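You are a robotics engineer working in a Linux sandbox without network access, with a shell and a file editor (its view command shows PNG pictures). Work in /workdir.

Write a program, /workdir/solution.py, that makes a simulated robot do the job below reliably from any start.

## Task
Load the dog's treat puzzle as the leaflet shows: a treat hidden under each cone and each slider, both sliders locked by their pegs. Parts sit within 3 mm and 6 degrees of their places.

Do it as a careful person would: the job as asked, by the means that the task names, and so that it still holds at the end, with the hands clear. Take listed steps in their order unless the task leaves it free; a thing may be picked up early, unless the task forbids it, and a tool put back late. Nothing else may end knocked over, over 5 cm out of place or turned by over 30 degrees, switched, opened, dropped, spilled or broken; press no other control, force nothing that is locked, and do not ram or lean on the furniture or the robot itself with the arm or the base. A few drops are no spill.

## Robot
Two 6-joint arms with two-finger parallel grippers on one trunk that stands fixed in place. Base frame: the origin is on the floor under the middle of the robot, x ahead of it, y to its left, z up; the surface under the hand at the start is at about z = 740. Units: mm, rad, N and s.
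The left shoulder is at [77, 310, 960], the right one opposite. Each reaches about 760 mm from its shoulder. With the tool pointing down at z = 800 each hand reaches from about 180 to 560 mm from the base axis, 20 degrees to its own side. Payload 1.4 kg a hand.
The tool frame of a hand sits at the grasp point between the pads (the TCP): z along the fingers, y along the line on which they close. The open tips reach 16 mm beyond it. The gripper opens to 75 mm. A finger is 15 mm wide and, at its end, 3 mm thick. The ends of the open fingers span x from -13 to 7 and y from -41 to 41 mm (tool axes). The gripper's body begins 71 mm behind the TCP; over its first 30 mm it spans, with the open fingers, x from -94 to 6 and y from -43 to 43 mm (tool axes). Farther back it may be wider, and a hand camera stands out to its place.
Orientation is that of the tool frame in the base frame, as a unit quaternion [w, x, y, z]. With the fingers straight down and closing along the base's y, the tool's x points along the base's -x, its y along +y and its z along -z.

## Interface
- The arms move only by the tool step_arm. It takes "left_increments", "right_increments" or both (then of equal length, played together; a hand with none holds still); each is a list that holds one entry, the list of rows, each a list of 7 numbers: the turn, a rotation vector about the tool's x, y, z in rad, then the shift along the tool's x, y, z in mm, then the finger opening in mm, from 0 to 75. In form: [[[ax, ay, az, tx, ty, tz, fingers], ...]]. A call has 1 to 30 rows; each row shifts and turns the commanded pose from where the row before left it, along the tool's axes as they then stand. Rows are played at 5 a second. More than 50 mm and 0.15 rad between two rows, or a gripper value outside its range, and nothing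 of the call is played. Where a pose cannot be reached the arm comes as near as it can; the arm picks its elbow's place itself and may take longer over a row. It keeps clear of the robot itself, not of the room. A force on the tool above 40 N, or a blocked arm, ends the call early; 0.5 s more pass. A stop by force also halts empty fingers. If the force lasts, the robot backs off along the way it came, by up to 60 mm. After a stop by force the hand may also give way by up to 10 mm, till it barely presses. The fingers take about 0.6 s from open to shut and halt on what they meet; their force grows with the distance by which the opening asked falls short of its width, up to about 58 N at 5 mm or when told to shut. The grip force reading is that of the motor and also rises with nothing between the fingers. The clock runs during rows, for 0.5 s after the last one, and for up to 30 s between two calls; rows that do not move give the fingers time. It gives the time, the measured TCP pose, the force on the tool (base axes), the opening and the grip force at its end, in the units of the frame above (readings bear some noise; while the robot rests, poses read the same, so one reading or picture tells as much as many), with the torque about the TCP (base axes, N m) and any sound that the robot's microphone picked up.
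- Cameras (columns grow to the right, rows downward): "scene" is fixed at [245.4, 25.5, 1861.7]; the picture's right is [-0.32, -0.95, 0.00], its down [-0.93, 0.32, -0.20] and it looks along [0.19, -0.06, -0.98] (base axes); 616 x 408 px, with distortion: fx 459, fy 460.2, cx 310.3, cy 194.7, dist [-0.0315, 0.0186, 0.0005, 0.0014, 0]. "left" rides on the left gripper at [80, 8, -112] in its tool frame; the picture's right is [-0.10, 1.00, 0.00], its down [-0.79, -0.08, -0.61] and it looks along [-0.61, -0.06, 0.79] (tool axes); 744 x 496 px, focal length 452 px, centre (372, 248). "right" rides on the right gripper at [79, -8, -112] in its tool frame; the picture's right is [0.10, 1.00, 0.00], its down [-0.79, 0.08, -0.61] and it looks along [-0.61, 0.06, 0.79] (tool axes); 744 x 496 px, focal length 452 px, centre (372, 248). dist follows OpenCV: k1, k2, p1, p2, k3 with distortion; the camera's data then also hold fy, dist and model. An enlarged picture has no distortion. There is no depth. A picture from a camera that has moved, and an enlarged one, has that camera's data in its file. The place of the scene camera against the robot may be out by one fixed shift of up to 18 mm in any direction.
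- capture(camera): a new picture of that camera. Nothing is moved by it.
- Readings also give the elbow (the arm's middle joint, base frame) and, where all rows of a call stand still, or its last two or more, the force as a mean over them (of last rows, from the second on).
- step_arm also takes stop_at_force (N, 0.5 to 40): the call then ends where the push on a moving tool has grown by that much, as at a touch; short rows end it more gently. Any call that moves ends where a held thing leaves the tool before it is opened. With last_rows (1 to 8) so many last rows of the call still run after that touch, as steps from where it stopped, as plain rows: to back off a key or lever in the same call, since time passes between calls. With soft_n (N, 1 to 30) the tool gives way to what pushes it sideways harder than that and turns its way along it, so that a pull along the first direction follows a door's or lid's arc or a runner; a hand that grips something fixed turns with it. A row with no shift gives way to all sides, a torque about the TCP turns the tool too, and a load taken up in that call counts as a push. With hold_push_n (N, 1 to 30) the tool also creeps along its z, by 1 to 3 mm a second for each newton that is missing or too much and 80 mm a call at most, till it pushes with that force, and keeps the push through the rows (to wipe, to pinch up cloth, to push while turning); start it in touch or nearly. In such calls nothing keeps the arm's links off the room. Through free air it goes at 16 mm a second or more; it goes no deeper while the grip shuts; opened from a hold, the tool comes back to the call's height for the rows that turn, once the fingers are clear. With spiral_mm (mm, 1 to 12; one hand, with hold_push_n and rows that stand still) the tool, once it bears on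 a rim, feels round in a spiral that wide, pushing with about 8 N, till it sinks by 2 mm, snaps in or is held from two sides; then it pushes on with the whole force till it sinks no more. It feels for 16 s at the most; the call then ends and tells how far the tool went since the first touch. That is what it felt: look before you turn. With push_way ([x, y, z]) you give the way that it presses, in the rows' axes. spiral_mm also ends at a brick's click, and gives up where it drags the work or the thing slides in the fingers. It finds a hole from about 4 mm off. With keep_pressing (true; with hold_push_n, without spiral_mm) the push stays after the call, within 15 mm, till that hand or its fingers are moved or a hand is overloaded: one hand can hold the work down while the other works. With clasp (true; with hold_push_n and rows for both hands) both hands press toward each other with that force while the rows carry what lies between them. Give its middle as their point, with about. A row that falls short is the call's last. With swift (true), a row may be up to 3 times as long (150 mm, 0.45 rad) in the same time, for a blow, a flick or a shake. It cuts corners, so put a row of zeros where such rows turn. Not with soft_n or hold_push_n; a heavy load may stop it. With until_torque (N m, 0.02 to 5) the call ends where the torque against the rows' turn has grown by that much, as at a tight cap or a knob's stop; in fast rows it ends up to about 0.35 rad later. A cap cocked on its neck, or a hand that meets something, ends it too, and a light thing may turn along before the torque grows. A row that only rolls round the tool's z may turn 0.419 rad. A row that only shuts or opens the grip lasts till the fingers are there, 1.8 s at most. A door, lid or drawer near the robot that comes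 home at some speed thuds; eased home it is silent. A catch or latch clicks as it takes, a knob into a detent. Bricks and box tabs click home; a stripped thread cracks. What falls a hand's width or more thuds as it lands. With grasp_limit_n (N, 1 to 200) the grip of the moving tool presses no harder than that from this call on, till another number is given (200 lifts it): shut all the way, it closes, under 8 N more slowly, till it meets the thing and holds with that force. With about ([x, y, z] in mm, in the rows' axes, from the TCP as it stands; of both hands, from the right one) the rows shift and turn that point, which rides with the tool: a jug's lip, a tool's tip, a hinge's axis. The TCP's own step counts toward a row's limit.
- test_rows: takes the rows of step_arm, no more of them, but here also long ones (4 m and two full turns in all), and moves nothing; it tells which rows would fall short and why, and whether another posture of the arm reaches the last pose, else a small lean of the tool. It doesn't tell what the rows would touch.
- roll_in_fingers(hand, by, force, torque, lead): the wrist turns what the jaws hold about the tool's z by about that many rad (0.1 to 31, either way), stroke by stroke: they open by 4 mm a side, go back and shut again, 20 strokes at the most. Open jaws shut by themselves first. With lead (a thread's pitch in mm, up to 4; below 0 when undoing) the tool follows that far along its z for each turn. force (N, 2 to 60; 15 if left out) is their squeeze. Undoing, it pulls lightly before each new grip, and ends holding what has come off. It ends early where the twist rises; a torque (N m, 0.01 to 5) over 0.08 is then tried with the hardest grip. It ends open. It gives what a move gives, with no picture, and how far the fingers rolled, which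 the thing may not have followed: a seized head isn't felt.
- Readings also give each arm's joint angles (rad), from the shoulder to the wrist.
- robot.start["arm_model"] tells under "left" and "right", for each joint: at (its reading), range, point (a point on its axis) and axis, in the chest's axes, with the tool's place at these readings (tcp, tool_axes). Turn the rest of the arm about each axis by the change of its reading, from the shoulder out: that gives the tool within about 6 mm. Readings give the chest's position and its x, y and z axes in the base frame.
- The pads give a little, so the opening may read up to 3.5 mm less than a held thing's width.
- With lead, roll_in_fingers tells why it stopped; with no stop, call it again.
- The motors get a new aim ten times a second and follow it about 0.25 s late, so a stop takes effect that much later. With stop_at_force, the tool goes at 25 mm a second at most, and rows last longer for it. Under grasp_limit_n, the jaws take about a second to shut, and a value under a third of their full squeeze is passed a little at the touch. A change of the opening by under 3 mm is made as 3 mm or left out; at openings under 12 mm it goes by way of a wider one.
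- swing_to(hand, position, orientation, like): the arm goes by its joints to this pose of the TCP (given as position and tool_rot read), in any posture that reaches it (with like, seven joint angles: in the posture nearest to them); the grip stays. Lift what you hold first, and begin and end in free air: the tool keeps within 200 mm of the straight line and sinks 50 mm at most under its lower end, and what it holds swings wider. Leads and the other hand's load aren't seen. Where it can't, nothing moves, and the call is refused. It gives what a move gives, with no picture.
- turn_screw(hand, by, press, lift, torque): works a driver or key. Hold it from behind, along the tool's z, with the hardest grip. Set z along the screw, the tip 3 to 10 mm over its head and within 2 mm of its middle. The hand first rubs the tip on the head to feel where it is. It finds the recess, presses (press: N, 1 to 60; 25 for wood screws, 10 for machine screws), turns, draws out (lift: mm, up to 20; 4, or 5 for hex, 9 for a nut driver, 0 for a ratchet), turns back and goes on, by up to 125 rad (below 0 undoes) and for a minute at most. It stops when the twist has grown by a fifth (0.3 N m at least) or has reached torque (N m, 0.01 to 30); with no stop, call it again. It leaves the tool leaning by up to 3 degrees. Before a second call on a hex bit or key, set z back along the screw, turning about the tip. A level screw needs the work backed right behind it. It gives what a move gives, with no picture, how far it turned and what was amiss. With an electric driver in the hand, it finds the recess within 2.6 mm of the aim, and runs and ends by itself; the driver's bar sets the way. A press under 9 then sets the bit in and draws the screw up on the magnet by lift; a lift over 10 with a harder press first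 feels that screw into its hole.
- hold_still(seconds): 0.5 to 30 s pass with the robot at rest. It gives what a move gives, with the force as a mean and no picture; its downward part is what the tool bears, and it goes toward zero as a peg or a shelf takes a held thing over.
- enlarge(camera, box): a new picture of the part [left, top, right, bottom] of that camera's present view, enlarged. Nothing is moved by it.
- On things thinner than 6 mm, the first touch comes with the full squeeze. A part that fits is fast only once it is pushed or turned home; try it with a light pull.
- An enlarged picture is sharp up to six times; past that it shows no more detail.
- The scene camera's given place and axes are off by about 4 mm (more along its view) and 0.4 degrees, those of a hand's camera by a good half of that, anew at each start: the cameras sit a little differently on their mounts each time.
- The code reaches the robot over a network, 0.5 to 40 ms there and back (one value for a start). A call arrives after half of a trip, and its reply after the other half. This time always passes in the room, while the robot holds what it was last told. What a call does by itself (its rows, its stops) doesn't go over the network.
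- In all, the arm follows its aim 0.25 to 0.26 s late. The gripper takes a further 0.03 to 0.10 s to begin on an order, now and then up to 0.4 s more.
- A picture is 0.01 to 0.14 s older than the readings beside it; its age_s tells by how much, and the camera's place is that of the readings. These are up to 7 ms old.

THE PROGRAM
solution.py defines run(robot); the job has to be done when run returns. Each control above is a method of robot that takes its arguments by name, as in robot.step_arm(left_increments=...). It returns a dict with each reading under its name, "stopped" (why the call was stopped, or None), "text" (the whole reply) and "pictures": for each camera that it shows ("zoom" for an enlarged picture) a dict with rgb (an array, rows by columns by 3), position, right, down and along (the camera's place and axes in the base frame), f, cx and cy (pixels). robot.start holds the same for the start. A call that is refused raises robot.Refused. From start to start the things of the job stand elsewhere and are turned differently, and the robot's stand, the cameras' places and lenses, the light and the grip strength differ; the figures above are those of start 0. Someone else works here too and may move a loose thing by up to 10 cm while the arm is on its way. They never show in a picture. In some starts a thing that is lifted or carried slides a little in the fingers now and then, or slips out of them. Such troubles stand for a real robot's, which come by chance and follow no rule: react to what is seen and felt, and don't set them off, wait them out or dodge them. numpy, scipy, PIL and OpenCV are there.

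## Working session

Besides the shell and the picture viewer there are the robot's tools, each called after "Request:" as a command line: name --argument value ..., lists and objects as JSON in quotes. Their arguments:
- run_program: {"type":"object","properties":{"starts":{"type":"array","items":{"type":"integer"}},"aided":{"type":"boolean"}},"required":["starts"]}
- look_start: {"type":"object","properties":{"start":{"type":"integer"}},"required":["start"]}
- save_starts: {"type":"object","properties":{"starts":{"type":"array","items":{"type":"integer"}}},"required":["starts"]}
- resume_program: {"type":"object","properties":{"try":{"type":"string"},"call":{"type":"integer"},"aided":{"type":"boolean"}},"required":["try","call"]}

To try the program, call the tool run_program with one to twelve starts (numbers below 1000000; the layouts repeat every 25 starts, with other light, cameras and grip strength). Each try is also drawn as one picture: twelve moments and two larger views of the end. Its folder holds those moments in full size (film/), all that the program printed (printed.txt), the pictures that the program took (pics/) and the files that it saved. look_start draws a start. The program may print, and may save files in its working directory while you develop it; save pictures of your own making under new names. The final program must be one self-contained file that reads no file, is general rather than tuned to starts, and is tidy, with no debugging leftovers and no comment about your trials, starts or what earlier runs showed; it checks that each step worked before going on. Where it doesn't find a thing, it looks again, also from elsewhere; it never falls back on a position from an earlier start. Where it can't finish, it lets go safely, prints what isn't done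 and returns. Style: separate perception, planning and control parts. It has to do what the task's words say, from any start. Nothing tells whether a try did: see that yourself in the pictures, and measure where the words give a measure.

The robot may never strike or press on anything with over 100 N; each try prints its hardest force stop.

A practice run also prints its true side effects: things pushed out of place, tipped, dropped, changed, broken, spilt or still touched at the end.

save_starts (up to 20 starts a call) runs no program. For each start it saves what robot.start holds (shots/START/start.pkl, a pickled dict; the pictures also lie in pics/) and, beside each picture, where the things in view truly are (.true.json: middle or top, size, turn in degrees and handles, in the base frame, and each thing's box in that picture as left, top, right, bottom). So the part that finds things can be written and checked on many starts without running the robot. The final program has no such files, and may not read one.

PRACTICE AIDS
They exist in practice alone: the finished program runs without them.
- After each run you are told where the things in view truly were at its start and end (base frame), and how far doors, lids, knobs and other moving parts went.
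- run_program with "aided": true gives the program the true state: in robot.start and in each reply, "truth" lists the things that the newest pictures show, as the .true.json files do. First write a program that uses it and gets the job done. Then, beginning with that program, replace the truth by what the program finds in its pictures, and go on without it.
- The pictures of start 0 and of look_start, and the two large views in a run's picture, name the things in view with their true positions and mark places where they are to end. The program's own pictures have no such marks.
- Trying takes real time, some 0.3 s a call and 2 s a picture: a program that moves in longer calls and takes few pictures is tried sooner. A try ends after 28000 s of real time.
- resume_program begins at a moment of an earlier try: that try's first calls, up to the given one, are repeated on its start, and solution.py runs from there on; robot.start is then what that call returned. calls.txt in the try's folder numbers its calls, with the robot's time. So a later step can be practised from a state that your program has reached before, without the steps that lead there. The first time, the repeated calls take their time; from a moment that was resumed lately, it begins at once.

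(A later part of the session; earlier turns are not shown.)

```bash
cd /workdir/dev && cat src/35_calibration.py src/40_planning.py src/50_arm.py
```

```text
# ---------------------------------------------------------------- perception: where the hands truly are

class Calibration:
    """Maps joint readings to true tool poses in the scene camera's frame, learnt from what the hand cameras see."""
    ARM_DOUBT = np.concatenate([np.radians([1.2, 2, 2, 3, 1.5, 3]), np.radians([0.7] * 6), [2.0] * 3])
    DOUBT = np.concatenate([ARM_DOUBT, ARM_DOUBT, [9.0, 9.0, 2.0]])

    def __init__(self):
        self.errors = np.zeros(len(self.DOUBT))
        self.sightings = {hand: [] for hand in SIDE}

    def _errors_of(self, hand, errors):
        own = errors[:15] if hand == "left" else errors[15:30]
        return own[:6], own[6:12], own[12:], errors[30:]

    def true_pose(self, hand, q, errors=None):
        offsets, sag, reach, frame = self._errors_of(hand, self.errors if errors is None else errors)
        pose = tool_pose(hand, q + offsets)
        pose[..., :3, 3] = (tool_pose(hand, q + offsets + sag) @ moved(*reach))[..., :3, 3] + frame
        return pose

    def true_joints(self, hand, pose):
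        return joint_angles(hand, moved(*-self.errors[30:]) @ pose)

    def read_joints(self, hand, pose):
        """The joint readings at which the tool truly has this pose."""
        offsets = self._errors_of(hand, self.errors)[0]
        aim = pose.copy()
        for _ in range(3):
            q = self.true_joints(hand, aim) - offsets
            aim[..., :3, 3] += pose[..., :3, 3] - self.true_pose(hand, q)[..., :3, 3]
        return q

    def learn(self, hand, q, seen, known, doubt):
        """Takes in points, as the hand saw them under the present mapping and as the scene camera knows them."""
        in_tool = apply(inverse(self.true_pose(hand, q)), seen)
        self.sightings[hand] += [np.concatenate([q, a, b, doubt]) for a, b in zip(in_tool, known)]
        tables = {name: np.array(rows) for name, rows in self.sightings.items() if rows}

        def misfit(scaled):
            gaps = [(apply(self.true_pose(name, rows[:, :6], scaled * self.DOUBT), rows[:, None, 6:9])[:, 0]
                     - rows[:, 9:12]) / rows[:, 12:] for name, rows in tables.items()]
            gaps = np.vstack(gaps).ravel()
            return np.concatenate([gaps / (1 + (gaps / 3) ** 2) ** 0.25, scaled])

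        self.errors = least_squares(misfit, self.errors / self.DOUBT, max_nfev=15).x * self.DOUBT


# ---------------------------------------------------------------- planning

TILTS, AZIMUTHS = np.radians(np.arange(-35, 61, 5)), np.radians(np.arange(0, 360, 10))
GRIP_POINT = np.array([-1.5, 0.0, 7.0])
EASY_ROOM = np.array([0.5, 0.5, 0.85, 0.6, 0.7, 0.6])
LEAST_ROOM = np.array([0.1, 0.1, 0.24, 0.14, 0.12, 0.06])
PICK_SLACK, RELEASE_SLACK = 20.0, 5.0
LOOK_BACK = 40.0
DETOUR_COST = 1.2
AIMED_FIT = 2.2


class World:
    """What stands where: the loose things, and for each filled slot its part's pose on the board."""

    def __init__(self):
        self.board = self.leaflet = None
        self.loose, self.placed = [], {}

    def vacant(self, shape):
        return [slot for slot in SLOTS if slot.shape is shape and slot not in self.placed]

    def offset(self, slot):
        return (self.placed[slot] - slot.home)[:2, 3]

    def askew(self, shape):
        return [slot for slot in self.placed if slot.shape is shape and length(self.offset(slot)) > AIMED_FIT]

    def parts(self, without):
        """All parts but one loose thing or the part in one slot."""
        return [thing for thing in self.loose if thing is not without] + [
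            Thing(slot.shape, self.board @ place) for slot, place in self.placed.items() if slot is not without]

    def clearance(self, points, without=None, board=True):
        """For each set of points, the least distance from the things on the table and from the robot's platform."""
        solids = [(PLATFORM, np.eye(4))] + [(thing.shape, thing.pose) for thing in self.parts(without)]
        solids += [(solid, pose) for solid, pose in ((BOARD.block, self.board if board else None), (LEAFLET, self.leaflet))
                   if pose is not None]
        distance = np.full(points.shape[:-1], 60.0)
        for solid, pose in solids:
            corners = apply(pose, np.vstack(solid.pieces))
            near = np.all((points > corners.min(0) - 60) & (points < corners.max(0) + 60), -1)
            distance[near] = np.minimum(distance[near], solid.distance(apply(inverse(pose), points[near])))
        return distance.min(-1)


@dataclass
class Transfer:
    """One pick and place; the part goes into the slot, or with no slot onto the table at the spot."""
    cost: float
    hand: str
    thing: Thing
    grip: np.ndarray
    slot: Slot = None
    spot: np.ndarray = None


def straight(start, goal, count=12):
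    change = change_between(start, goal)
    return np.array([nudged(start, change * share) for share in np.linspace(0, 1, count)])


def upright_grips(shape):
    """Tool poses in the part's frame, by tilt and azimuth."""
    tilt = TILTS[:, None]
    height = shape.tip_height + 9 * np.cos(tilt) + np.where(tilt > 0, 7, -5) * np.sin(tilt)
    return moved(0, 0, height) @ pointing(AZIMUTHS, tilt) @ moved(*-GRIP_POINT)


def spins(shape):
    """The turns about its own axis that leave a part looking the same."""
    return np.array([0, np.pi]) if shape is SLIDER else AZIMUTHS


def over_spins(shape, costs):
    """For each grip, the least cost over the turns that leave the part looking the same."""
    steps = np.rint(spins(shape) / AZIMUTHS[1]).astype(int)
    return np.min([np.roll(costs, step, -1) for step in steps], 0)


def finger_lift(tools, opening=TREAT.width + RELEASE_SLACK):
    """How far above these poses, given in the board's frame, the fingers have to stay at this opening."""
    points = apply(tools, finger_points(opening, (0, 2, 4, 6, 8, 10, 12, 15, 19, 25, 35)))
    return np.maximum((BOARD.surface(points, 1.2) + 1.2 - points[..., 2]).max(-1), 0)


class Planner:
    """Chooses parts, hands, grips and paths."""

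    def __init__(self, world, calibration):
        self.world, self.calibration = world, calibration

    def strain(self, hand, tools):
        """Grows as the joints near their limits or the elbow straightens; infinite beyond reach."""
        rooms = [np.minimum(q - JOINT_LOW, JOINT_HIGH - q)
                 for q in (self.calibration.read_joints(hand, tools), self.calibration.true_joints(hand, tools))]
        room = np.minimum(*rooms)
        return np.where(np.all(room > LEAST_ROOM, -1), 4 * np.sum(np.maximum(1 - room / EASY_ROOM, 0) ** 2, -1), np.inf)

    def effort(self, hand, tools, opening, without=None, at_board=False):
        """The cost of working at these tool poses: joint strain, tilt, and nearness to other things."""
        cost = self.strain(hand, tools) + 0.3 * self.strain(hand, raised(tools, 35))
        usable = np.isfinite(cost)
        tools = tools[usable]
        body, tips = apply(tools, body_points(hand, opening)), apply(tools, tip_points(opening))
        room = np.min([self.world.clearance(body, without), body[..., 2].min(-1) - TABLE,
                       self.world.clearance(tips, without, board=not at_board)], 0)
        tilt = np.arctan2(-tools[:, 2, 0], -tools[:, 2, 2])
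        cost[usable] += np.where(room > 3, 2 * np.maximum(1 - room / 20, 0) ** 2, np.inf) + 0.6 * (tilt - 0.25) ** 2
        return cost

    def pick_costs(self, hand, thing, grips):
        return self.effort(hand, thing.pose @ grips, thing.shape.width + PICK_SLACK, without=thing)

    def slot_costs(self, hand, slot, grips):
        opening = slot.shape.width + 2 * RELEASE_SLACK
        if slot.shape is TREAT:
            lift = finger_lift(slot.home @ grips)
            return 0.06 * lift + self.effort(hand, self.world.board @ raised(slot.home @ grips, lift), opening, None, True)
        places = (slot.entry, slot.home) if slot.shape is SLIDER else (slot.home,)
        return np.max([self.effort(hand, self.world.board @ place @ grips, opening, None, True) for place in places], 0)

    def free_spots(self, count, without=None):
        """Places on the table with room around them, the best first."""
        spots = grid(np.arange(270, 520, 30), np.arange(-330, 200, 30), [TABLE + 5])
        room = np.minimum(self.world.clearance(spots[:, None] + circle(45, 0, 8), without), 45)
        reach = np.max([length(spots[:, :2] - shoulder(hand)[:2]) for hand in SIDE], 0)
        merit, chosen = np.where(room > 8, room - np.maximum(reach - 420, 0) / 4, -np.inf), []
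        while len(chosen) < count and np.isfinite(merit.max()):
            chosen.append(spots[merit.argmax()])
            merit[length(spots - chosen[-1]) < 80] = -np.inf
        return [on_table(x, y, 0) for x, y, _ in chosen]

    def next_transfer(self, shape):
        """The first move of the cheapest way to bring loose parts of this shape into their slots."""
        things = [thing for thing in self.world.loose if thing.shape is shape]
        slots = self.world.vacant(shape)
        grips, spots = upright_grips(shape), self.free_spots(3)
        picks = {(hand, thing): self.pick_costs(hand, thing, grips) for hand in SIDE for thing in things}
        ends = {(hand, slot): over_spins(shape, self.slot_costs(hand, slot, grips)) for hand in SIDE for slot in slots}
        stops = [{hand: self.pick_costs(hand, Thing(shape, spot), grips) for hand in SIDE} for spot in spots]
        options = {}
        for thing, slot in itertools.product(things, slots):
            ways = [self._cheapest(picks[hand, thing] + ends[hand, slot], hand, thing, grips, slot=slot) for hand in SIDE]
            for (spot, stop), step in itertools.product(zip(spots, stops), range(18 if shape is SLIDER else 1)):
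                stop = {hand: np.roll(costs, -step, -1) for hand, costs in stop.items()}
                onward = DETOUR_COST + min((stop[hand] + ends[hand, slot]).min() for hand in SIDE)
                ways += [self._cheapest(picks[hand, thing] + over_spins(shape, stop[hand]) + onward, hand, thing, grips,
                                        spot=spot @ turned(Z, AZIMUTHS[step])) for hand in SIDE]
            options[thing, slot] = min(ways, key=lambda way: way.cost)
        if not options:
            raise Setback(f"no loose {shape.name} is to be seen")
        costs = np.array([[min(options[thing, slot].cost, 100) for slot in slots] for thing in things])
        best = min((options[things[i], slots[j]] for i, j in zip(*linear_sum_assignment(costs))), key=lambda way: way.cost)
        if not np.isfinite(best.cost):
            raise Setback(f"no {shape.name} is within reach")
        return best

    @staticmethod
    def _cheapest(costs, hand, thing, grips, **target):
        index = np.unravel_index(costs.argmin(), costs.shape)
        return Transfer(costs[index], hand, thing, grips[index], **target)

    def stroking(self, slot):
        """A hand, and its pose about the point of touch, for stroking a treat across its well."""
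        touches = pointing(AZIMUTHS, np.radians([[17], [24], [31], [38], [45]])) @ moved(-5.5, 0, -TIP)
        start = moved(*slot.home[:3, 3] + TREAT.height * UP)
        ends = [moved(*unit(self.world.offset(slot)) * mm, 0) @ start @ touches for mm in (9, -6)]
        lift = np.maximum(*(finger_lift(end, 0) for end in ends))
        costs = np.array([0.4 * lift + self.effort(hand, self.world.board @ start @ touches, 0, slot, True) for hand in SIDE])
        return self._best_hand(costs, touches, slot)

    def sliding(self, slot):
        """A hand and a grip for sliding home a slider that is already in its channel."""
        grips, places = upright_grips(SLIDER), (self.world.placed[slot], slot.home)
        tools = [self.world.board @ moved(*place[:3, 3]) @ grips for place in places]
        costs = np.max([[self.effort(hand, tool, SLIDER.width + 14, slot, True) for hand in SIDE] for tool in tools], 0)
        return self._best_hand(costs, grips, slot)

    @staticmethod
    def _best_hand(costs, tools, slot):
        hand, *index = np.unravel_index(costs.argmin(), costs.shape)
        if not np.isfinite(costs.min()):
            raise Setback(f"the {slot.name} is out of reach")
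        return list(SIDE)[hand], tools[tuple(index)]

    def best_spin(self, costs, shape):
        if not np.isfinite(costs.min()):
            raise Setback(f"the {shape.name} cannot be put there as it is held")
        return turned(Z, spins(shape)[costs.argmin()])

    def route(self, hand, start, goal, points):
        """Joint readings from one tool pose up, across and down to another, clear of everything."""
        to_joints = partial(self.calibration.read_joints, hand)
        best = (-np.inf, None)
        for lift, swing in itertools.product((0, 20, 40, 65, 95, 130), (False, True)):
            height = min(start[2, 3], goal[2, 3]) + lift
            tops = [raised(pose, max(height - pose[2, 3], 0)) for pose in (start, goal)]
            across = np.linspace(*to_joints(np.array(tops)), 30) if swing else to_joints(straight(*tops, 30))
            room = np.minimum(across - JOINT_LOW, JOINT_HIGH - across)
            if np.all(room > 0.9 * np.minimum(EASY_ROOM / 2, np.minimum(room[0], room[-1]))) and np.all(room > LEAST_ROOM / 2):
                gap = self.world.clearance(apply(self.calibration.true_pose(hand, across), points)).min()
                if gap > best[0] + 2:
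                    best = gap, np.vstack([to_joints(straight(start, tops[0])), across, to_joints(straight(tops[1], goal))])
                if gap > 18:
                    break
        if best[0] < 4:
            raise Setback("no clear way for the hand")
        return best[1]

    def onward(self, hand, held):
        """The best slot or, failing that, spot on the table for a part that is already in the fingers."""
        grips = turned(Z, spins(held.shape)) @ inverse(held.pose)
        ways = [Transfer(self.slot_costs(hand, slot, grips).min(), hand, held, None, slot=slot)
                for slot in self.world.vacant(held.shape)]
        ways += [Transfer(DETOUR_COST + 1 + self.pick_costs(hand, Thing(held.shape, spot), grips).min(), hand, held, None,
                          spot=spot) for spot in self.free_spots(8)]
        return min(ways, key=lambda way: way.cost)

    def parking_poses(self, hand, eye):
        """Poses at the robot's side, those first in which the arm hides least of the work area from the eye."""
        def hiding(swing):
            pose = moved(*shoulder(hand)[:2], 1000) @ turned(Z, swing) @ moved(250, 0, 0) @ pointing(0, 0)
            *_, elbow, wrist, tool = link_poses(hand, joint_angles(hand, pose))
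            points = np.vstack([along(elbow[:3, 3], wrist[:3, 3], 30), apply(tool, body_points(hand, WIDE_OPEN))])
            shadow = eye + (points - eye) * ((TABLE - eye[2]) / (points[:, 2:] - eye[2]))
            return in_work_area(shadow - (30, 0, 0)).mean() + 0.02 * abs(swing), pose

        return [pose for _, pose in sorted(map(hiding, SIDE[hand] * np.radians([30, 60, 90])), key=lambda pair: pair[0])]

    @staticmethod
    def waiting_pose(hand):
        """A pose low over the table and out of the way, for a hand that holds a part."""
        return moved(390, 300 * SIDE[hand], TABLE + 110) @ pointing(0, 0.3)

    def board_views(self, hand):
        """Three differing tool poses from which a hand's camera sees the board."""
        offset = self.world.board[:2, 3] - shoulder(hand)[:2]
        frame = moved(*shoulder(hand)[:2], TABLE) @ turned(Z, np.arctan2(offset[1], offset[0]))
        return [frame @ moved(min(length(offset) - back, 420 + 180 * tilt), side, height) @ pointing(yaw, tilt)
                for back, side, height, yaw, tilt in ((130, 0, 150, 0, 0), (140, 50, 125, -0.3, 0.2), (110, -50, 110, 0.3, 0.4))]


# ---------------------------------------------------------------- control: one arm

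class Arm:
    """Moves one arm to true poses and looks through its camera."""

    def __init__(self, robot, hand, calibration):
        self.robot, self.hand, self.calibration = robot, hand, calibration
        self.reply = robot.start
        self.command = self.reading
        self.opening = WIDE_OPEN
        self.picture = robot.start["pictures"][hand]
        self.mount = inverse(self.reading) @ camera_pose(self.picture)
        self.whites = []

    def read(self, name):
        return self.reply[f"{self.hand}_{name}"]

    @property
    def reading(self):
        pose = moved(*self.read("position"))
        pose[:3, :3] = Rotation.from_quat(np.roll(self.read("tool_rot"), -1)).as_matrix()
        return pose

    @property
    def joints(self):
        return joint_angles(self.hand, self.reading)

    @property
    def pose(self):
        return self.calibration.true_pose(self.hand, self.joints)

    def play(self, commands, **options):
        """Plays one row for each commanded pose; tells whether all of them ran."""
        for first in range(0, len(commands), 30):
            rows = []
            for command in commands[first:first + 30]:
                step = inverse(self.command) @ command
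                row = [*Rotation.from_matrix(step[:3, :3]).as_rotvec(), *step[:3, 3], self.opening]
                rows.append([float(value) for value in row])
                self.command = command
            self.reply = self.robot.step_arm(**{f"{self.hand}_increments": [rows]}, **options)
            if self.reply["stopped"]:
                self.command = self.reading
                return False
        return True

    def resync(self):
        """In free air: takes up half of the drift between the supposed command and the reading."""
        self.command = nudged(self.command, change_between(self.command, self.reading) / 2)

    def relax(self):
        """Takes the command back to where the tool has come to rest."""
        self.play(list(straight(self.command, self.reading, 4)[1:]))

    def sweep(self, shift):
        """Shifts the command slowly from where it is, so that a push against something is kept."""
        self.play(list(straight(self.command, moved(*shift) @ self.command, int(length(shift)) + 2)[1:]))

    def wait(self, rows=2, **options):
        return self.play([self.command] * rows, **options)

    def set_opening(self, opening, **options):
        self.opening = float(opening)
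        return self.wait(3, **options)

    def follow(self, path, stride=25.0, rest=0, **options):
        """Goes along a path of joint readings, more slowly where the elbow is nearly straight."""
        poses = tool_pose(self.hand, path)
        stretch = 1 / np.sin(np.maximum(path[:, 2] - ELBOW_KINK, 0.1) / 2)
        turns = Rotation.from_matrix(np.swapaxes(poses[1:, :3, :3], 1, 2) @ poses[:-1, :3, :3]).magnitude()
        effort = np.max([length(np.diff(poses[:, :3, 3], axis=0)) / stride, turns / 0.09,
                         np.abs(np.diff(path, axis=0)).max(1) / 0.11, np.abs(np.diff(stretch)) / 0.15], 0)
        effort = np.concatenate([[0], np.cumsum(effort + 1e-9)])
        count = int(effort[-1]) + 1
        marks = np.append(np.arange(0.5, count), [count] * (1 + rest)) * effort[-1] / count
        rows = np.stack([np.interp(marks, effort, column) for column in path.T], 1)
        return self.play(list(tool_pose(self.hand, rows)), **options)

    def move(self, goal, stride=10.0, rest=1, **options):
        """Goes straight to a true pose."""
        return self.follow(self.calibration.read_joints(self.hand, straight(self.pose, goal)), stride, rest, **options)

    def view(self, picture):
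        pose = self.pose @ self.mount
        view = View(picture, pose, np.median(self.whites, 0) if self.whites else np.ones(3))
        fingers = [np.vstack([finger_corners(self.read("width"), side, depth) for depth in (0, 70)]) for side in (1, -1)]
        body = grid([-94, 8], [-70, 70], [-52, -70])
        view.covered = grown(view.silhouette(fingers + [body], self.pose), int(view.focal / 110))
        return view

    def look(self):
        picture = self.robot.capture(camera=self.hand)["pictures"][self.hand]
        white = table_white(picture, self.pose @ self.mount)
        if white is not None:
            self.whites.append(white)
        return self.view(picture)

    def look_closely(self, points):
        """An enlarged view that holds these points."""
        lens = Lens(self.picture, self.pose @ self.mount)
        return self.view(enlarged(self.robot, self.hand, lens, points))
```

```bash
cd /workdir/dev && cat src/60_skills.py src/70_job.py
```

```text
# ---------------------------------------------------------------- control: picking and placing

GENTLE, FIRM = 3, 20
SEARCH = [(0, 0), (0, 0), (0, 1), (0, -1), (1, 0), (-1, 0), (0, 2), (0, -2)]


class Handler:
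    """Picks parts up and puts them down with one arm.

    `held` is the part in the fingers, in the tool frame, and `board` the board's pose as this hand last saw it.
    """

    def __init__(self, arm, world, planner):
        self.arm, self.hand, self.world, self.planner = arm, arm.hand, world, planner
        self.held = self.board = None

    def travel(self, goal, rest=4):
        arm = self.arm
        points = [body_points(self.hand, arm.read("width")), tip_points(arm.read("width"))]
        if self.held:
            points.append(apply(self.held.pose, self.held.shape.corners[::3]))
        if not arm.follow(self.planner.route(self.hand, arm.pose, goal, np.vstack(points)), rest=rest):
            raise Setback(f"the {self.hand} arm was stopped: {arm.reply['stopped']}")
        arm.resync()

    def close_view(self, shape, pose):
        view = self.arm.look_closely(apply(pose, shape.corners * 1.2 - (0, 0, 0.1 * shape.height)))
        view.board = self.board
        return view

    @staticmethod
    def trusted(fit, shape):
        if fit.matched < 12 or fit.share < 0.4:
            raise Setback(f"the {shape.name} is not where it should be")
        return fit.pose

    def measure(self, shape, guess, doubt, loyalty=1.0):
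        """A part's pose from an enlarged picture; the doubts are along the hand's forward, sideways and upward axes."""
        stiffness = stiffness_of(doubt, bearing(self.arm.pose))
        return self.trusted(fit_part(self.close_view(shape, guess), shape, guess, stiffness, loyalty), shape)

    def measure_seated(self, shape, place):
        """The pose on the board of a part that sits level near this place."""
        self.track_board()
        fit = fit_seated(self.close_view(shape, self.board @ place), shape, place)
        return inverse(self.board) @ self.trusted(fit, shape)

    def find_board(self):
        view = self.arm.look()
        self.accept_board(fit_board(view, search_board(view, self.world.board), [0.04] * 3 + [15] * 3))

    def track_board(self):
        view = self.arm.look()
        fit = fit_board(view, self.board, [0.006] * 3 + [1.5] * 3, (8, 6, 4, 3, 2, 2))
        if fit.share < 0.8:
            fit = best_of([fit, fit_board(view, self.board, [0.015] * 3 + [4] * 3, (24, 18, 12, 8, 6, 4, 3, 2, 2))])
        self.accept_board(fit)

    def accept_board(self, fit):
        if fit.matched < 40 or fit.share < 0.5:
            raise Setback("the board is not where it should be")
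        self.board = fit.pose

    def learn_from_board(self):
        self.arm.calibration.learn(self.hand, self.arm.joints, apply(self.board, BOARD.outline),
                                   apply(self.world.board, BOARD.outline), [2, 2, 0.7])

    def pick(self, thing, grip):
        arm, shape = self.arm, thing.shape
        self.board = None
        arm.opening = shape.width + PICK_SLACK
        self.travel(raised(thing.pose @ grip @ moved(0, 0, -LOOK_BACK), 12), rest=8)
        pose, share = slide_onto(arm.look(), shape, thing.pose, 22)
        if share < 0.5:
            raise Setback(f"the {shape.name} is not where it should be")
        pose = self.measure(shape, pose, [0.015, 0.015, 0.1, 6, 6, 4])
        arm.move(pose @ grip @ moved(0, 0, -LOOK_BACK / 2), rest=4)
        arm.resync()
        pose = self.measure(shape, pose, [0.01, 0.01, 0.05, 3, 3, 3])
        for _ in range(3):
            arm.move(pose @ grip, stride=5, rest=2)
            pose = self.measure(shape, pose, [0.01, 0.01, 0.05, 2, 2, 2])
            if length((pose @ grip - arm.pose)[:3, 3]) < 1.6:
                break
        self.close_on(shape, pose, GENTLE if shape is TREAT else FIRM)
        self.world.loose.remove(thing)
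        arm.move(raised(arm.pose, 25), stride=6, rest=1)
        self.check_held(sideways=1.5)

    def close_on(self, shape, pose, force):
        self.arm.set_opening(0, grasp_limit_n=force)
        self.held = Thing(shape, inverse(self.arm.pose) @ pose)
        self.held.pose[1, 3] = 0
        self.check_width()

    def check_width(self):
        shape = self.held.shape
        if not -4.5 < self.arm.read("width") - shape.width < 2.5:
            self.held = None
            raise Setback(f"the {shape.name} is not in the fingers")

    def check_held(self, sideways=0.3):
        self.check_width()
        tool = self.arm.pose
        self.held.pose = inverse(tool) @ self.measure(self.held.shape, tool @ self.held.pose,
                                                      [0.015, 0.03, 0.05, 2, sideways, 2], loyalty=1.05)

    def tool_for(self, place, height=0.0):
        """The tool pose that brings the held part this high over a place on the board."""
        return self.board @ raised(place, height) @ inverse(self.held.pose)

    def on_board(self):
        return inverse(self.board) @ self.arm.pose @ self.held.pose

    def miss(self, place):
        """How far the held part is from a place, along the board's axes."""
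        return (self.on_board() - place)[:3, 3]

    def align(self, place, tolerance):
        """Servos the held part to a place above the board."""
        for _ in range(6):
            self.arm.move(self.tool_for(place), stride=5, rest=2)
            self.arm.resync()
            self.track_board()
            self.check_held()
            if np.all(np.abs(self.miss(place)) < tolerance):
                break

    def place(self, slot):
        shape = slot.shape
        grips = turned(Z, spins(shape)) @ inverse(self.held.pose)
        spin = self.planner.best_spin(self.planner.slot_costs(self.hand, slot, grips), shape)
        entry = slot.entry @ spin
        self.board = self.world.board
        self.travel(self.tool_for(entry, 85 - entry[2, 3]), rest=6)
        self.find_board()
        self.check_held()
        self.align(raised(entry, BOARD.TOP + 7 - entry[2, 3]), (2, 2, 3))
        if shape is TREAT:
            self.align(raised(entry, finger_lift(entry @ inverse(self.held.pose))), (0.9, 0.9, 1.5))
        else:
            self.insert(entry, slot.rim - entry[2, 3])
        self.world.placed[slot] = entry
        if shape is SLIDER:
            self.arm.set_opening(SLIDER.width + 6)
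            self.held = None
            self.slide(slot)
        else:
            self.release(shape)

    def insert(self, place, depth):
        """Lowers the held part past the rim, which is this far above its place; where it catches, it tries again."""
        tolerance = (1.5, 0.6, 2) if self.held.shape is SLIDER else (0.8, 0.8, 2)
        for offset in SEARCH:
            aim = moved(*offset, 0) @ place
            self.align(raised(aim, depth + 3), tolerance)
            for height in (depth - 4.5, -1.0):
                self.arm.move(self.tool_for(aim, height), stride=1.5, rest=1)
                if self.miss(place)[2] > height + 2.7:
                    break
            else:
                self.track_board()
                self.check_held()
                if self.miss(place)[2] < 2.0:
                    return
        raise Setback(f"the {self.held.shape.name} does not go in")

    def slide(self, slot):
        """Takes the slider between the fingers lightly and slides it under the lips, up to the channel's end."""
        arm, placed = self.arm, self.world.placed
        placed[slot] = self.measure_seated(SLIDER, placed[slot])
        try:
            self.close_on(SLIDER, self.board @ placed[slot], GENTLE)
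            outward = np.sign(slot.home[0, 3])
            for _ in range(7):
                left = self.world.offset(slot)[0] * outward
                if left < 0.8:
                    break
                goal = moved(outward * (left - 24 if left > 20 else -7), 0, 0) @ slot.home
                arm.move(self.tool_for(goal @ turned(Z, np.pi * (placed[slot][0, 0] < 0)), -1.5), stride=3, rest=1)
                self.track_board()
                placed[slot] = self.measure_seated(SLIDER, moved(self.miss(slot.home)[0], 0, 0) @ slot.home
                                                   @ turned(Z, np.pi * (placed[slot][0, 0] < 0)))
                self.held.pose = inverse(arm.pose) @ self.board @ placed[slot]
            arm.relax()
        finally:
            self.release(SLIDER)

    def reach_slider(self, slot, grip):
        """Brings the open fingers round the knob of a slider that sits in its channel."""
        arm, placed = self.arm, self.world.placed
        arm.opening = SLIDER.width + 14
        self.travel(self.world.board @ moved(*placed[slot][:3, 3] + 50 * UP) @ grip, rest=6)
        self.find_board()
        for height in (22, 0):
            placed[slot] = self.measure_seated(SLIDER, placed[slot])
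            arm.move(self.board @ moved(*placed[slot][:3, 3] + height * UP) @ grip, stride=5, rest=2)

    def centre_treat(self, slot, touch):
        """Strokes a treat towards the middle of its well with the shut fingertips, which carry it a little each time."""
        arm, world = self.arm, self.world
        top = slot.home[:3, 3] + TREAT.height * UP
        arm.opening = 0.0
        self.travel(world.board @ moved(*top + 60 * UP) @ touch, rest=6)
        self.find_board()
        stroke, look_height = 10.0, 8 + 70 * max(np.pi - lean(touch) - 0.3, 0)
        for _ in range(8):
            offset = np.append(world.offset(slot), 0)
            start = top + offset + unit(offset) * stroke / 2.6
            arm.move(self.board @ moved(*start + 5 * UP) @ touch, stride=6, rest=2)
            arm.resync()
            self.track_board()
            arm.move(self.board @ moved(*start - UP) @ touch, stride=1.5, rest=1)
            arm.sweep(self.board[:3, :3] @ unit(offset) * -stroke)
            arm.move(raised(arm.pose, look_height), stride=4, rest=2)
            world.placed[slot] = self.measure_seated(TREAT, world.placed[slot])
            if length(world.offset(slot)) < AIMED_FIT - 0.8:
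                break
            carried = (offset[:2] - world.offset(slot)) @ unit(offset[:2])
            stroke = np.clip(stroke * np.clip(length(world.offset(slot)) / max(carried, 0.1), 0.6, 1.8), 4, 18)
        arm.move(raised(arm.pose, 25))

    def release(self, shape):
        self.arm.set_opening(shape.width + (1 if shape is TREAT else 2) * RELEASE_SLACK)
        self.held = None
        self.arm.move(raised(self.arm.pose, 28), stride=5, rest=1)

    def set_down(self, spot):
        arm, shape = self.arm, self.held.shape
        grips = turned(Z, spins(shape)) @ inverse(self.held.pose)
        spot = spot @ self.planner.best_spin(self.planner.pick_costs(self.hand, Thing(shape, spot), grips), shape)
        self.board = None
        self.travel(raised(spot, 25) @ inverse(self.held.pose))
        self.check_held()
        arm.move(raised(spot, -1) @ inverse(self.held.pose), stride=3, rest=2)
        self.release(shape)
        self.world.loose.append(Thing(shape, spot))


# ---------------------------------------------------------------- control: the job

MOST_STEPS, MOST_SETBACKS, MOST_CORRECTIONS = 90, 6, 4


class Job:
    """Surveys the table and carries out one step at a time until the puzzle is loaded."""

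    def __init__(self, robot):
        self.scene, self.world, self.calibration = SceneCamera(robot), World(), Calibration()
        self.planner = Planner(self.world, self.calibration)
        self.handlers = {hand: Handler(Arm(robot, hand, self.calibration), self.world, self.planner) for hand in SIDE}
        self.parked, self.corrections = set(), Counter()

    def use(self, hand):
        self.parked.discard(hand)
        return self.handlers[hand]

    def park(self):
        for hand, handler in self.handlers.items():
            if handler.held:
                handler.arm.wait(4)
                handler.check_width()
                handler.travel(self.planner.waiting_pose(hand), rest=1)
            elif hand not in self.parked:
                handler.travel(self.planner.parking_poses(hand, self.scene.pose[:3, 3])[0], rest=1)
                self.parked.add(hand)

    def mask_arms(self, view):
        for hand, handler in self.handlers.items():
            view.covered |= view.silhouette(arm_pieces(hand, self.calibration.true_joints(hand, handler.arm.pose)), np.eye(4))
        return view

    def survey(self):
        world, view = self.world, self.mask_arms(self.scene.look())
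        leaflet = find_leaflet(view)
        world.leaflet = world.leaflet if leaflet is None else leaflet
        if world.leaflet is not None:
            view.covered |= view.silhouette(LEAFLET.pieces, world.leaflet)
        fit = find_board(view, [0.005, 0.005, 0.1, 15, 15, 12 if world.board is None else 0.1])
        if fit is None:
            raise Setback("the board is not to be seen")
        if world.board is None:
            view.pose = self.scene.pose = raised(self.scene.pose, TABLE - fit.pose[2, 3])
        world.board = on_table(*fit.pose[:2, 3], heading(fit.pose))
        self.inspect_slots(view)
        hidden = [thing for thing in world.loose if view.lookup(view.covered, view.pixels(thing.pose[:3, 3]), True)]
        for slot, place in world.placed.items():
            view.covered |= grown(view.silhouette(slot.shape.pieces, world.board @ place), 2)
        seen = [thing for shape in SHAPES for thing in find_things(view, shape, world.board)]
        world.loose = seen + [thing for thing in hidden
                              if all(length((thing.pose - other.pose)[:2, 3]) > 20 for other in seen)]

    def inspect_slots(self, overview):
        """Measures the parts that are in their slots, and strikes off those that are not."""
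        world = self.world
        for slot, place in list(world.placed.items()):
            around = apply(world.board @ place, circle(45, 0, 8))
            if slot.cover in world.placed or overview.lookup(overview.covered, overview.pixels(around), True).any():
                continue
            world.placed[slot] = find_in_slot(self.mask_arms(self.scene.look_closely(around)), world.board, slot, place)
            if world.placed[slot] is None:
                del world.placed[slot]

    def calibrate(self, hand):
        handler = self.use(hand)
        arm = handler.arm
        handler.travel(moved(340, 250 * SIDE[hand], 900) @ pointing(-0.2 * SIDE[hand], 0))
        arm.look()
        shift = fingertip_shift(arm.look_closely(apply(arm.pose, tip_points(WIDE_OPEN + 10))), arm.pose, arm.read("width"))
        if shift is not None:
            arm.mount = moved(*shift) @ arm.mount
        for pose in self.planner.board_views(hand):
            handler.travel(pose, rest=6)
            handler.find_board()
            handler.learn_from_board()

    def correct(self, slot):
        self.corrections[slot] += 1
        if slot.shape is TREAT:
            hand, touch = self.planner.stroking(slot)
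            self.use(hand).centre_treat(slot, touch)
        else:
            hand, grip = self.planner.sliding(slot)
            self.use(hand).reach_slider(slot, grip)
            self.use(hand).slide(slot)

    def carry_out(self, transfer):
        handler = self.use(transfer.hand)
        if not handler.held:
            handler.pick(transfer.thing, transfer.grip)
        if transfer.slot:
            handler.place(transfer.slot)
        else:
            handler.set_down(transfer.spot)

    def next_step(self):
        """What is to be done next, or None."""
        for hand, handler in self.handlers.items():
            if not self.calibration.sightings[hand]:
                return partial(self.calibrate, hand)
            if handler.held:
                return partial(self.carry_out, self.planner.onward(hand, handler.held))
        for shape in SHAPES:
            for slot in self.world.askew(shape):
                if shape in (TREAT, SLIDER) and self.corrections[slot] < MOST_CORRECTIONS:
                    return partial(self.correct, slot)
            if self.world.vacant(shape):
                return partial(self.carry_out, self.planner.next_transfer(shape))
        return None

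    def step(self):
        """Looks at the scene and does one step; tells whether there was one to do."""
        self.park()
        self.survey()
        action = self.next_step()
        if action:
            action()
        return action is not None

    def do(self):
        setbacks = 0
        for _ in range(MOST_STEPS):
            try:
                if not self.step():
                    break
                setbacks = 0
            except Setback as setback:
                print(f"Looking again: {setback}.")
                setbacks += 1
                if setbacks == MOST_SETBACKS:
                    break
        self.park()


def run(robot):
    Job(robot).do()
```

```bash
cd /workdir/dev && cat trc.py build.py ed.py off.py; ls; cat e2.py 2>/dev/null; cat t5.py
```

```text
"""debug monkeypatches"""
from dbg import *
import sol,time,os
LOG=open('log.txt','w',buffering=1);N=[0];TR=[None];REC={}
D=np.array([57.3,57.3,57.3,1,1,1])
def log(*a): print(f'[{N[0]}]',*a,file=LOG)
class Proxy:
    def __init__(s,r): s.r=r;s.start=r.start;s.Refused=r.Refused
    def __getattr__(s,name):
        f=getattr(s.r,name)
        def g(**k):
            r=f(**k);N[0]+=1
            if 'truth' in r: TR[0]=r['truth']
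            if name=='step_arm':
                h='left' if 'left_increments' in k else 'right';rows=k[h+'_increments'][0]
                o={a:b for a,b in k.items() if 'incr' not in a}
                s.last=f"  step {h[0]} n={len(rows)} t={r['time_s']:.0f} {o or ''} F={np.array(r[h+'_contact_force'])} w={r[h+'_width']} g={r[h+'_grasp_force']}"+(f" STOP {r['stopped']}" if r['stopped'] else '')
                extra=[l for l in r['text'].split('\n') if not l.startswith(('left','right','time_s','chest'))]
                if extra: log('  TEXT',' / '.join(extra)[:400])
                if getattr(s,'verbose',0): log(r['text'],[k for k in r])
            return r
        return g
def wrap(obj,name,after=None,before=None):
    f=getattr(obj,name)
    def g(*a,**k):
        if before: before(*a,**k)
        r=f(*a,**k)
        if after: after(r,*a,**k)
        return r
    setattr(obj,name,g)
os.makedirs('d',exist_ok=True)
def sv(name,im): cv2.imwrite(f'd/{N[0]:04d}_{name}.jpg',im,[1,88])
def rec(kind,view,**k):
    pickle.dump(dict(kind=kind,n=N[0],pic=view.pic,pose=view.pose,white=view.white,covered=np.packbits(view.covered),board=view.board,**k),open(f'd/{N[0]:04d}_{kind}.pkl','wb'))
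def a_view(r,self,picture,pose,white): self.pic={k:picture[k] for k in ('f','cx','cy')};self.pic['png']=cv2.imencode('.png',picture['rgb'])[1];self.white=white
wrap(View,'__init__',a_view)
wrap(Arm,'play',lambda r,s,*a,**k:log(s.robot.last,'lag',(s.reading-s.command)[:3,3],'q',np.degrees(s.joints).round()))
def a_part(f,view,shape,guess,doubt,*a,**k):
    log(f' fit {shape.name} {f.matched}/{f.expected}',change_between(guess,f.pose)*D,'at',f.pose[:3,3]);sv(shape.name,label(draw_part(view,shape,f.pose),str(N[0])));rec('part',view,shape=shape.name,guess=guess,doubt=doubt,fit=f.pose)
wrap(sol,'fit_part',a_part)
def a_board(f,view,guess,doubt,*a,**k):
    if view.size[0]>800: return
    log(f' fit board {f.matched}/{f.expected}',change_between(guess,f.pose)*D);sv('board',label(draw_board(view,f.pose),str(N[0])));rec('board',view,guess=guess,doubt=doubt,fit=f.pose)
wrap(sol,'fit_board',a_board)
wrap(sol,'slide_onto',lambda r,v,sh,g,*a:log(' slide',(r[0]-g)[:3,3],round(r[1],2)))
wrap(sol,'fingertip_shift',lambda r,v,tool,o:(log(' tips',r),sv('tips',bgr(v)),rec('tips',v,tool=tool,opening=o)))
def tilt(g): return int(round(np.degrees(np.arctan2(-g[2,0],-g[2,2]))))
wrap(Planner,'next_transfer',lambda t,s,*a,**k:log('TRANSFER',t and (t.hand,t.thing.shape.name,t.thing.pose[:3,3],'tilt',tilt(t.grip),t.slot and t.slot.name,round(t.cost,2))))
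def a_held(r,s,*a,**k):
    if s.held is None: return
    h=s.held.pose;p=s.arm.pose@h;o=''
    if s.board is not None: b=inverse(s.board)@p;o=f'on board {b[:3,3]} axis {b[:2,2]*57.3} yaw {np.degrees(heading(b)):.1f}'
    log('  held',h[:3,3],'ax',h[:3,2],o)
wrap(Handler,'check_held',a_held)
def truth_on_board():
    T=TR[0] or [];b=[t for t in T if 'board' in t['name']]
    if not b: return
    B=on_table(*b[0]['centre'][:2],np.radians(b[0]['yaw']));o=[]
    for t in T:
        p=apply(inverse(B),[t['centre']])[0]
        if t is not b[0] and abs(p[0])<170 and abs(p[1])<110: o.append(f"{t['name'].split()[-1]} {p.round(1)} t{t['tilt']}")
    log('  TRUTH board',b[0]['centre'],b[0]['yaw'],'; '.join(o))
def a_survey(r,s,*a,**k):
    w=s.world;log('SURVEY board',w.board[:2,3],np.degrees(heading(w.board)).round(1),[(t.shape.name[0],*t.pose[:2,3].round().astype(int).tolist()) for t in w.loose],'placed',' '.join(f'{x.shape.name[0]}{w.offset(x).round(1)}' for x in w.placed));truth_on_board()
wrap(Job,'survey',a_survey)
wrap(SceneCamera,'look',lambda v,s:(sv('scene',bgr(v)),rec('scene',v)))
for n in ('pick','place','set_down','release','align','insert','slide','centre_treat','reach_slider'): wrap(Handler,n,before=lambda s,*a,n=n,**k:log(n.upper()))
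_init=Setback.__init__
def _sb(s,*a): log('SETBACK',*a);_init(s,*a)
Setback.__init__=_sb
def ready(job,hands):
    for h in hands:
        for k in range(3):
            job.park();job.survey()
            try: job.calibrate(h);break
            except Setback: pass

def a_meas(p,s,shape,*a,**k):
    if s.board is not None and s.held is None: b=inverse(s.board)@p;log(f'  free {shape.name} on board {b[:3,3]} axis {b[:2,2]*57.3} yaw {np.degrees(heading(b)):.1f}')
wrap(Handler,'measure',a_meas)

JOB=[None]
wrap(Job,'__init__',lambda r,s,*a:JOB.__setitem__(0,s))
class Pk(pickle.Pickler):
    def persistent_id(s,o):
        if isinstance(o,Proxy): return ('robot',0)
        if isinstance(o,Slot): return ('slot',o.name)
        if isinstance(o,Shape): return ('shape',o.name)
        if isinstance(o,np.ndarray) and o.ndim==3 and o.dtype==np.uint8: return ('img',o.shape)
def snap(tag,*extra):
    os.makedirs('state',exist_ok=True);Pk(open(f'state/{N[0]:04d}_{tag}.pkl','wb')).dump((JOB[0],extra))
def restore(robot,path):
    class U(pickle.Unpickler):
        def persistent_load(s,p): return robot if p[0]=='robot' else np.zeros(p[1],np.uint8) if p[0]=='img' else SH[p[1]] if p[0]=='shape' else [x for x in SLOTS if x.name==p[1]][0]
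    job,extra=U(open(path,'rb')).load();JOB[0]=job;N[0]=int(os.path.basename(path)[:4]);return job,extra
wrap(Job,'step',before=lambda s:snap('step'))
wrap(Handler,'place',before=lambda s,slot:snap('place',s,slot),after=lambda r,s,slot:snap('placed',s,slot))

def a_seat(f,view,slot,place):
    shape=slot.shape
    b=inverse(view.board)@f.pose;cov=coverage(view,shape,f.pose);who='scene' if view.eye[2]>1500 else 'hand'
    log(f' seated {who} {shape.name} {f.matched}/{f.expected} score {f.score:.0f} cov {cov:.2f}',b[:3,3],np.degrees(heading(b)).round(1));sv('seat'+who,label(draw_part(view,shape,f.pose,draw_board(view,view.board)),str(N[0])));rec('seat'+who,view,shape=shape.name,slot=slot.name,place=place,fit=f.pose)
wrap(sol,'fit_seated',a_seat)
wrap(Planner,'stroking',lambda r,s,slot:log('STROKING',slot.name,r[0],tilt(r[1]),np.degrees(bearing(r[1])).round()))
wrap(Planner,'sliding',lambda r,s,slot:log('SLIDING',slot.name,r[0],tilt(r[1]),np.degrees(bearing(r[1])).round()))
import glob,sys
src=''.join(open(f).read() for f in sorted(glob.glob('/workdir/dev/src/[0-9]*.py'))).rstrip()+'\n'
open('/workdir/dev/sol.py','w').write(src)
if len(sys.argv)>1:
    if sys.argv[1]=='final': open('/workdir/solution.py','w').write(src)
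    else: open('/workdir/solution.py','w').write("import sys\nsys.path.insert(0,'/workdir/dev')\n"+open('/workdir/dev/'+sys.argv[1]+'.py').read())
def edit(p,*pairs):
    p='/workdir/dev/'+p;s=open(p).read()
    for a,b in pairs:
        assert s.count(a)==1,(p,a,s.count(a))
        s=s.replace(a,b)
    open(p,'w').write(s)
def between(p,a,b,new):
    p='/workdir/dev/'+p;s=open(p).read();i=s.index(a);j=s.index(b,i) if b else len(s);open(p,'w').write(s[:i]+new+s[j:])
from dbg import *
import glob,os,time,sol
def load(path):
    r=pickle.load(open(path,'rb'));pic=dict(r['pic']);pic['rgb']=cv2.imdecode(pic['png'],1)
    v=View(pic,r['pose'],r['white']);v.covered=np.unpackbits(r['covered'])[:v.covered.size].reshape(v.covered.shape)>0;v.board=r['board'];return v,r
def recs(run,kind): return sorted(glob.glob(f'/workdir/runs/{run}*/d/*_{kind}.pkl'))
__pycache__
a1.py
a2.py
a3.py
a4.py
a5.py
base.py
build.py
dbg.py
e1.py
e2.py
e3.py
e4.py
e5.py
e6.py
e7.py
e8.py
ed.py
mont.py
off.py
sol.py
src
t1.py
t2.py
t3.py
t4.py
t5.py
trc.py
v0.py
from trc import *
def run(robot):
    sol.run(Proxy(robot))
from off import *
ims=[]
for kind,ns in (('seatscene',(161,230,265,356)),('seathand',(171,178,185,220,297,304,318,346,446,450,458,524))):
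  F={int(os.path.basename(f)[:4]):f for f in recs('026_start0',kind)}
  for n in ns:
    v,r=load(F[n]);sh=SH[r['shape']];slot=min((s for s in SLOTS if s.shape is sh),key=lambda s:length((s.home-r['place'])[:2,3]));t=time.time()
    f=fit_seated(v,slot,r['place']);c=inverse(v.board)@f.pose
    print(n,c[:3,3],np.degrees(heading(c)).round(1),f.matched,f.expected,round(f.score),round(time.time()-t,2));cv2.imwrite(f'/tmp/s{n:04d}.jpg',draw_part(v,sh,f.pose));ims.append(f'/tmp/s{n:04d}.jpg')
os.system('python3 mont.py /tmp/m.png 4 450 '+' '.join(ims))
class R: pass
for k in range(12):
    r=R();r.start=pickle.load(open(f'/workdir/shots/{k}/start.pkl','rb'));job=Job(r)
    for h,H in job.handlers.items():
        try: job.planner.route(h,H.arm.pose,job.planner.parking_poses(h,job.scene.pose[:3,3])[0],body_points(h,75));o='ok'
        except Setback as e: o='FAIL'
        print(k,h,o,H.arm.pose[:3,3],np.degrees(H.arm.joints).round(),np.degrees(joint_angles(h,job.planner.parking_poses(h,job.scene.pose[:3,3])[0])).round())
```

```bash
cd /workdir/runs && ls; ls 026_start2; tail -n 12 026_start2/log.txt; tail -n 8 026_start2/calls.txt; tail -n 20 026_start2/printed.txt; cat /workdir/dev/dbg.py
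```

```text
002_start0
003_start0
004_start0
005_start2
006_start1
006_start5
006_start9
007_start9
008_start9
009_start25
009_start30
010_start25
011_start0
012_start0
013_start0
014_start0
015_start0
016_start0
017_start0
018_start0
019_start0
020_start0
021_start0
022_start0
023_start0
024_start0
025_start0
026_start0
026_start1
026_start2
calls.txt
d
film
film.png
log.txt
pics
printed.txt
solution.py
state
[55]   step r n=3 t=89  F=[-0.9 -1.6  0.9] w=32.7 g=0.1 lag [0.32 0.66 1.26] q [ 26.  50.  78.  44. -12. -53.]
[56]   step r n=8 t=91  F=[ 0.3 -0.3 -0.1] w=32.7 g=0.0 lag [ 1.37  1.08 -2.94] q [ 26.  48.  76.  48. -12. -53.]
[58]   step r n=5 t=99  F=[-0.3  1.3 -0.9] w=32.7 g=0.1 lag [ 1.97 -1.53 -2.29] q [-91.   8.  92.  79.  -3.  -2.]
[63]  fit board 244/425 [-0.04  0.17  0.    0.11  0.4   0.  ]
[63]  seated scene treat 43/43 score 41 cov 0.80 [48.17 51.8   8.31] 50.0
[63] SURVEY board [ 419.79 -146.17] -1.6 [('t', 281, -300), ('t', 379, 108), ('t', 460, 223), ('s', 640, -361), ('s', 713, 50), ('p', 546, -307), ('p', 723, 187), ('c', 454, -486), ('c', 480, 28), ('c', 638, 123)] placed t[0.2 1.8]
[63]   TRUTH board [425.0, -155.0, 756.0] -1.0 treat [49.1 51.9 14. ] t0
[63] TRANSFER ('right', 'treat', array([378.58, 108.23, 740.  ]), 'tilt', 15, 'treat under cone 2', np.float64(0.74))
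[63] PICK
[65]   step r n=16 t=110  F=[-1.4  0.  -0.4] w=47.7 g=0.1 lag [ -85.69 -440.12   84.09] q [-17.  -3. 128.  47.  -7.   2.]
[66]  slide [0. 0. 0.] 0.0
[66] SETBACK the treat is not where it should be
59 99.2 s enlarge
60 99.2 s enlarge
61 99.3 s enlarge
62 99.3 s enlarge
63 101.2 s enlarge
64 105.9 s step_arm
65 109.6 s step_arm
66 109.7 s capture
    ~~~~~~~~~~~~~~^^^^^^^^^^^^^^^^^^^^^^^^^^^^^^^^^^^^^^^^^^^^^^^^^^^^^^^^^^^^^^^^^^^^^
  File "/workdir/dev/sol.py", line 1293, in travel
    if not arm.follow(self.planner.route(self.hand, arm.pose, goal, np.vstack(points)), rest=rest):
           ~~~~~~~~~~^^^^^^^^^^^^^^^^^^^^^^^^^^^^^^^^^^^^^^^^^^^^^^^^^^^^^^^^^^^^^^^^^^^^^^^^^^^^^
  File "/workdir/dev/sol.py", line 1245, in follow
    return self.play(list(tool_pose(self.hand, rows)), **options)
           ~~~~~~~~~^^^^^^^^^^^^^^^^^^^^^^^^^^^^^^^^^^^^^^^^^^^^^
  File "/workdir/dev/trc.py", line 26, in g
    r=f(*a,**k)
  File "/workdir/dev/sol.py", line 1209, in play
    self.reply = self.robot.step_arm(**{f"{self.hand}_increments": [rows]}, **options)
                 ~~~~~~~~~~~~~~~~~~~^^^^^^^^^^^^^^^^^^^^^^^^^^^^^^^^^^^^^^^^^^^^^^^^^^
  File "/workdir/dev/trc.py", line 12, in g
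    r=f(**k);N[0]+=1
           ~~~~~~~~~~~~^^
Refused: row 1 steps farther than a row can; nothing moved
from sol import *
import pickle
np.set_printoptions(precision=2,suppress=True,linewidth=170)
def bgr(view): return np.ascontiguousarray(np.clip(255*(view.image[...,::-1]/255.)**.75,0,255).astype(np.uint8))
def dots(im,px,col,r=16):
    for p in px:
        if np.abs(p).max()<3000: cv2.circle(im,tuple(np.rint(p*16).astype(int).tolist()),r,col,-1,cv2.LINE_AA,4)
    return im
def draw_part(view,shape,pose,im=None):
    im=bgr(view) if im is None else im
    P,px,n,o=part_edges(view,shape,pose);dots(im,px[o],(0,255,0));return dots(im,px[~o],(255,255,0))
def draw_board(view,pose,im=None):
    im=bgr(view) if im is None else im
    P,px,n,o=board_edges(view,pose);return dots(im,px,(255,0,0))
def label(im,t): cv2.putText(im,t,(5,im.shape[0]-10),0,.7,(255,0,255),2);return im
SH={'treat':TREAT,'cone':CONE,'peg':PEG,'slider':SLIDER}
```

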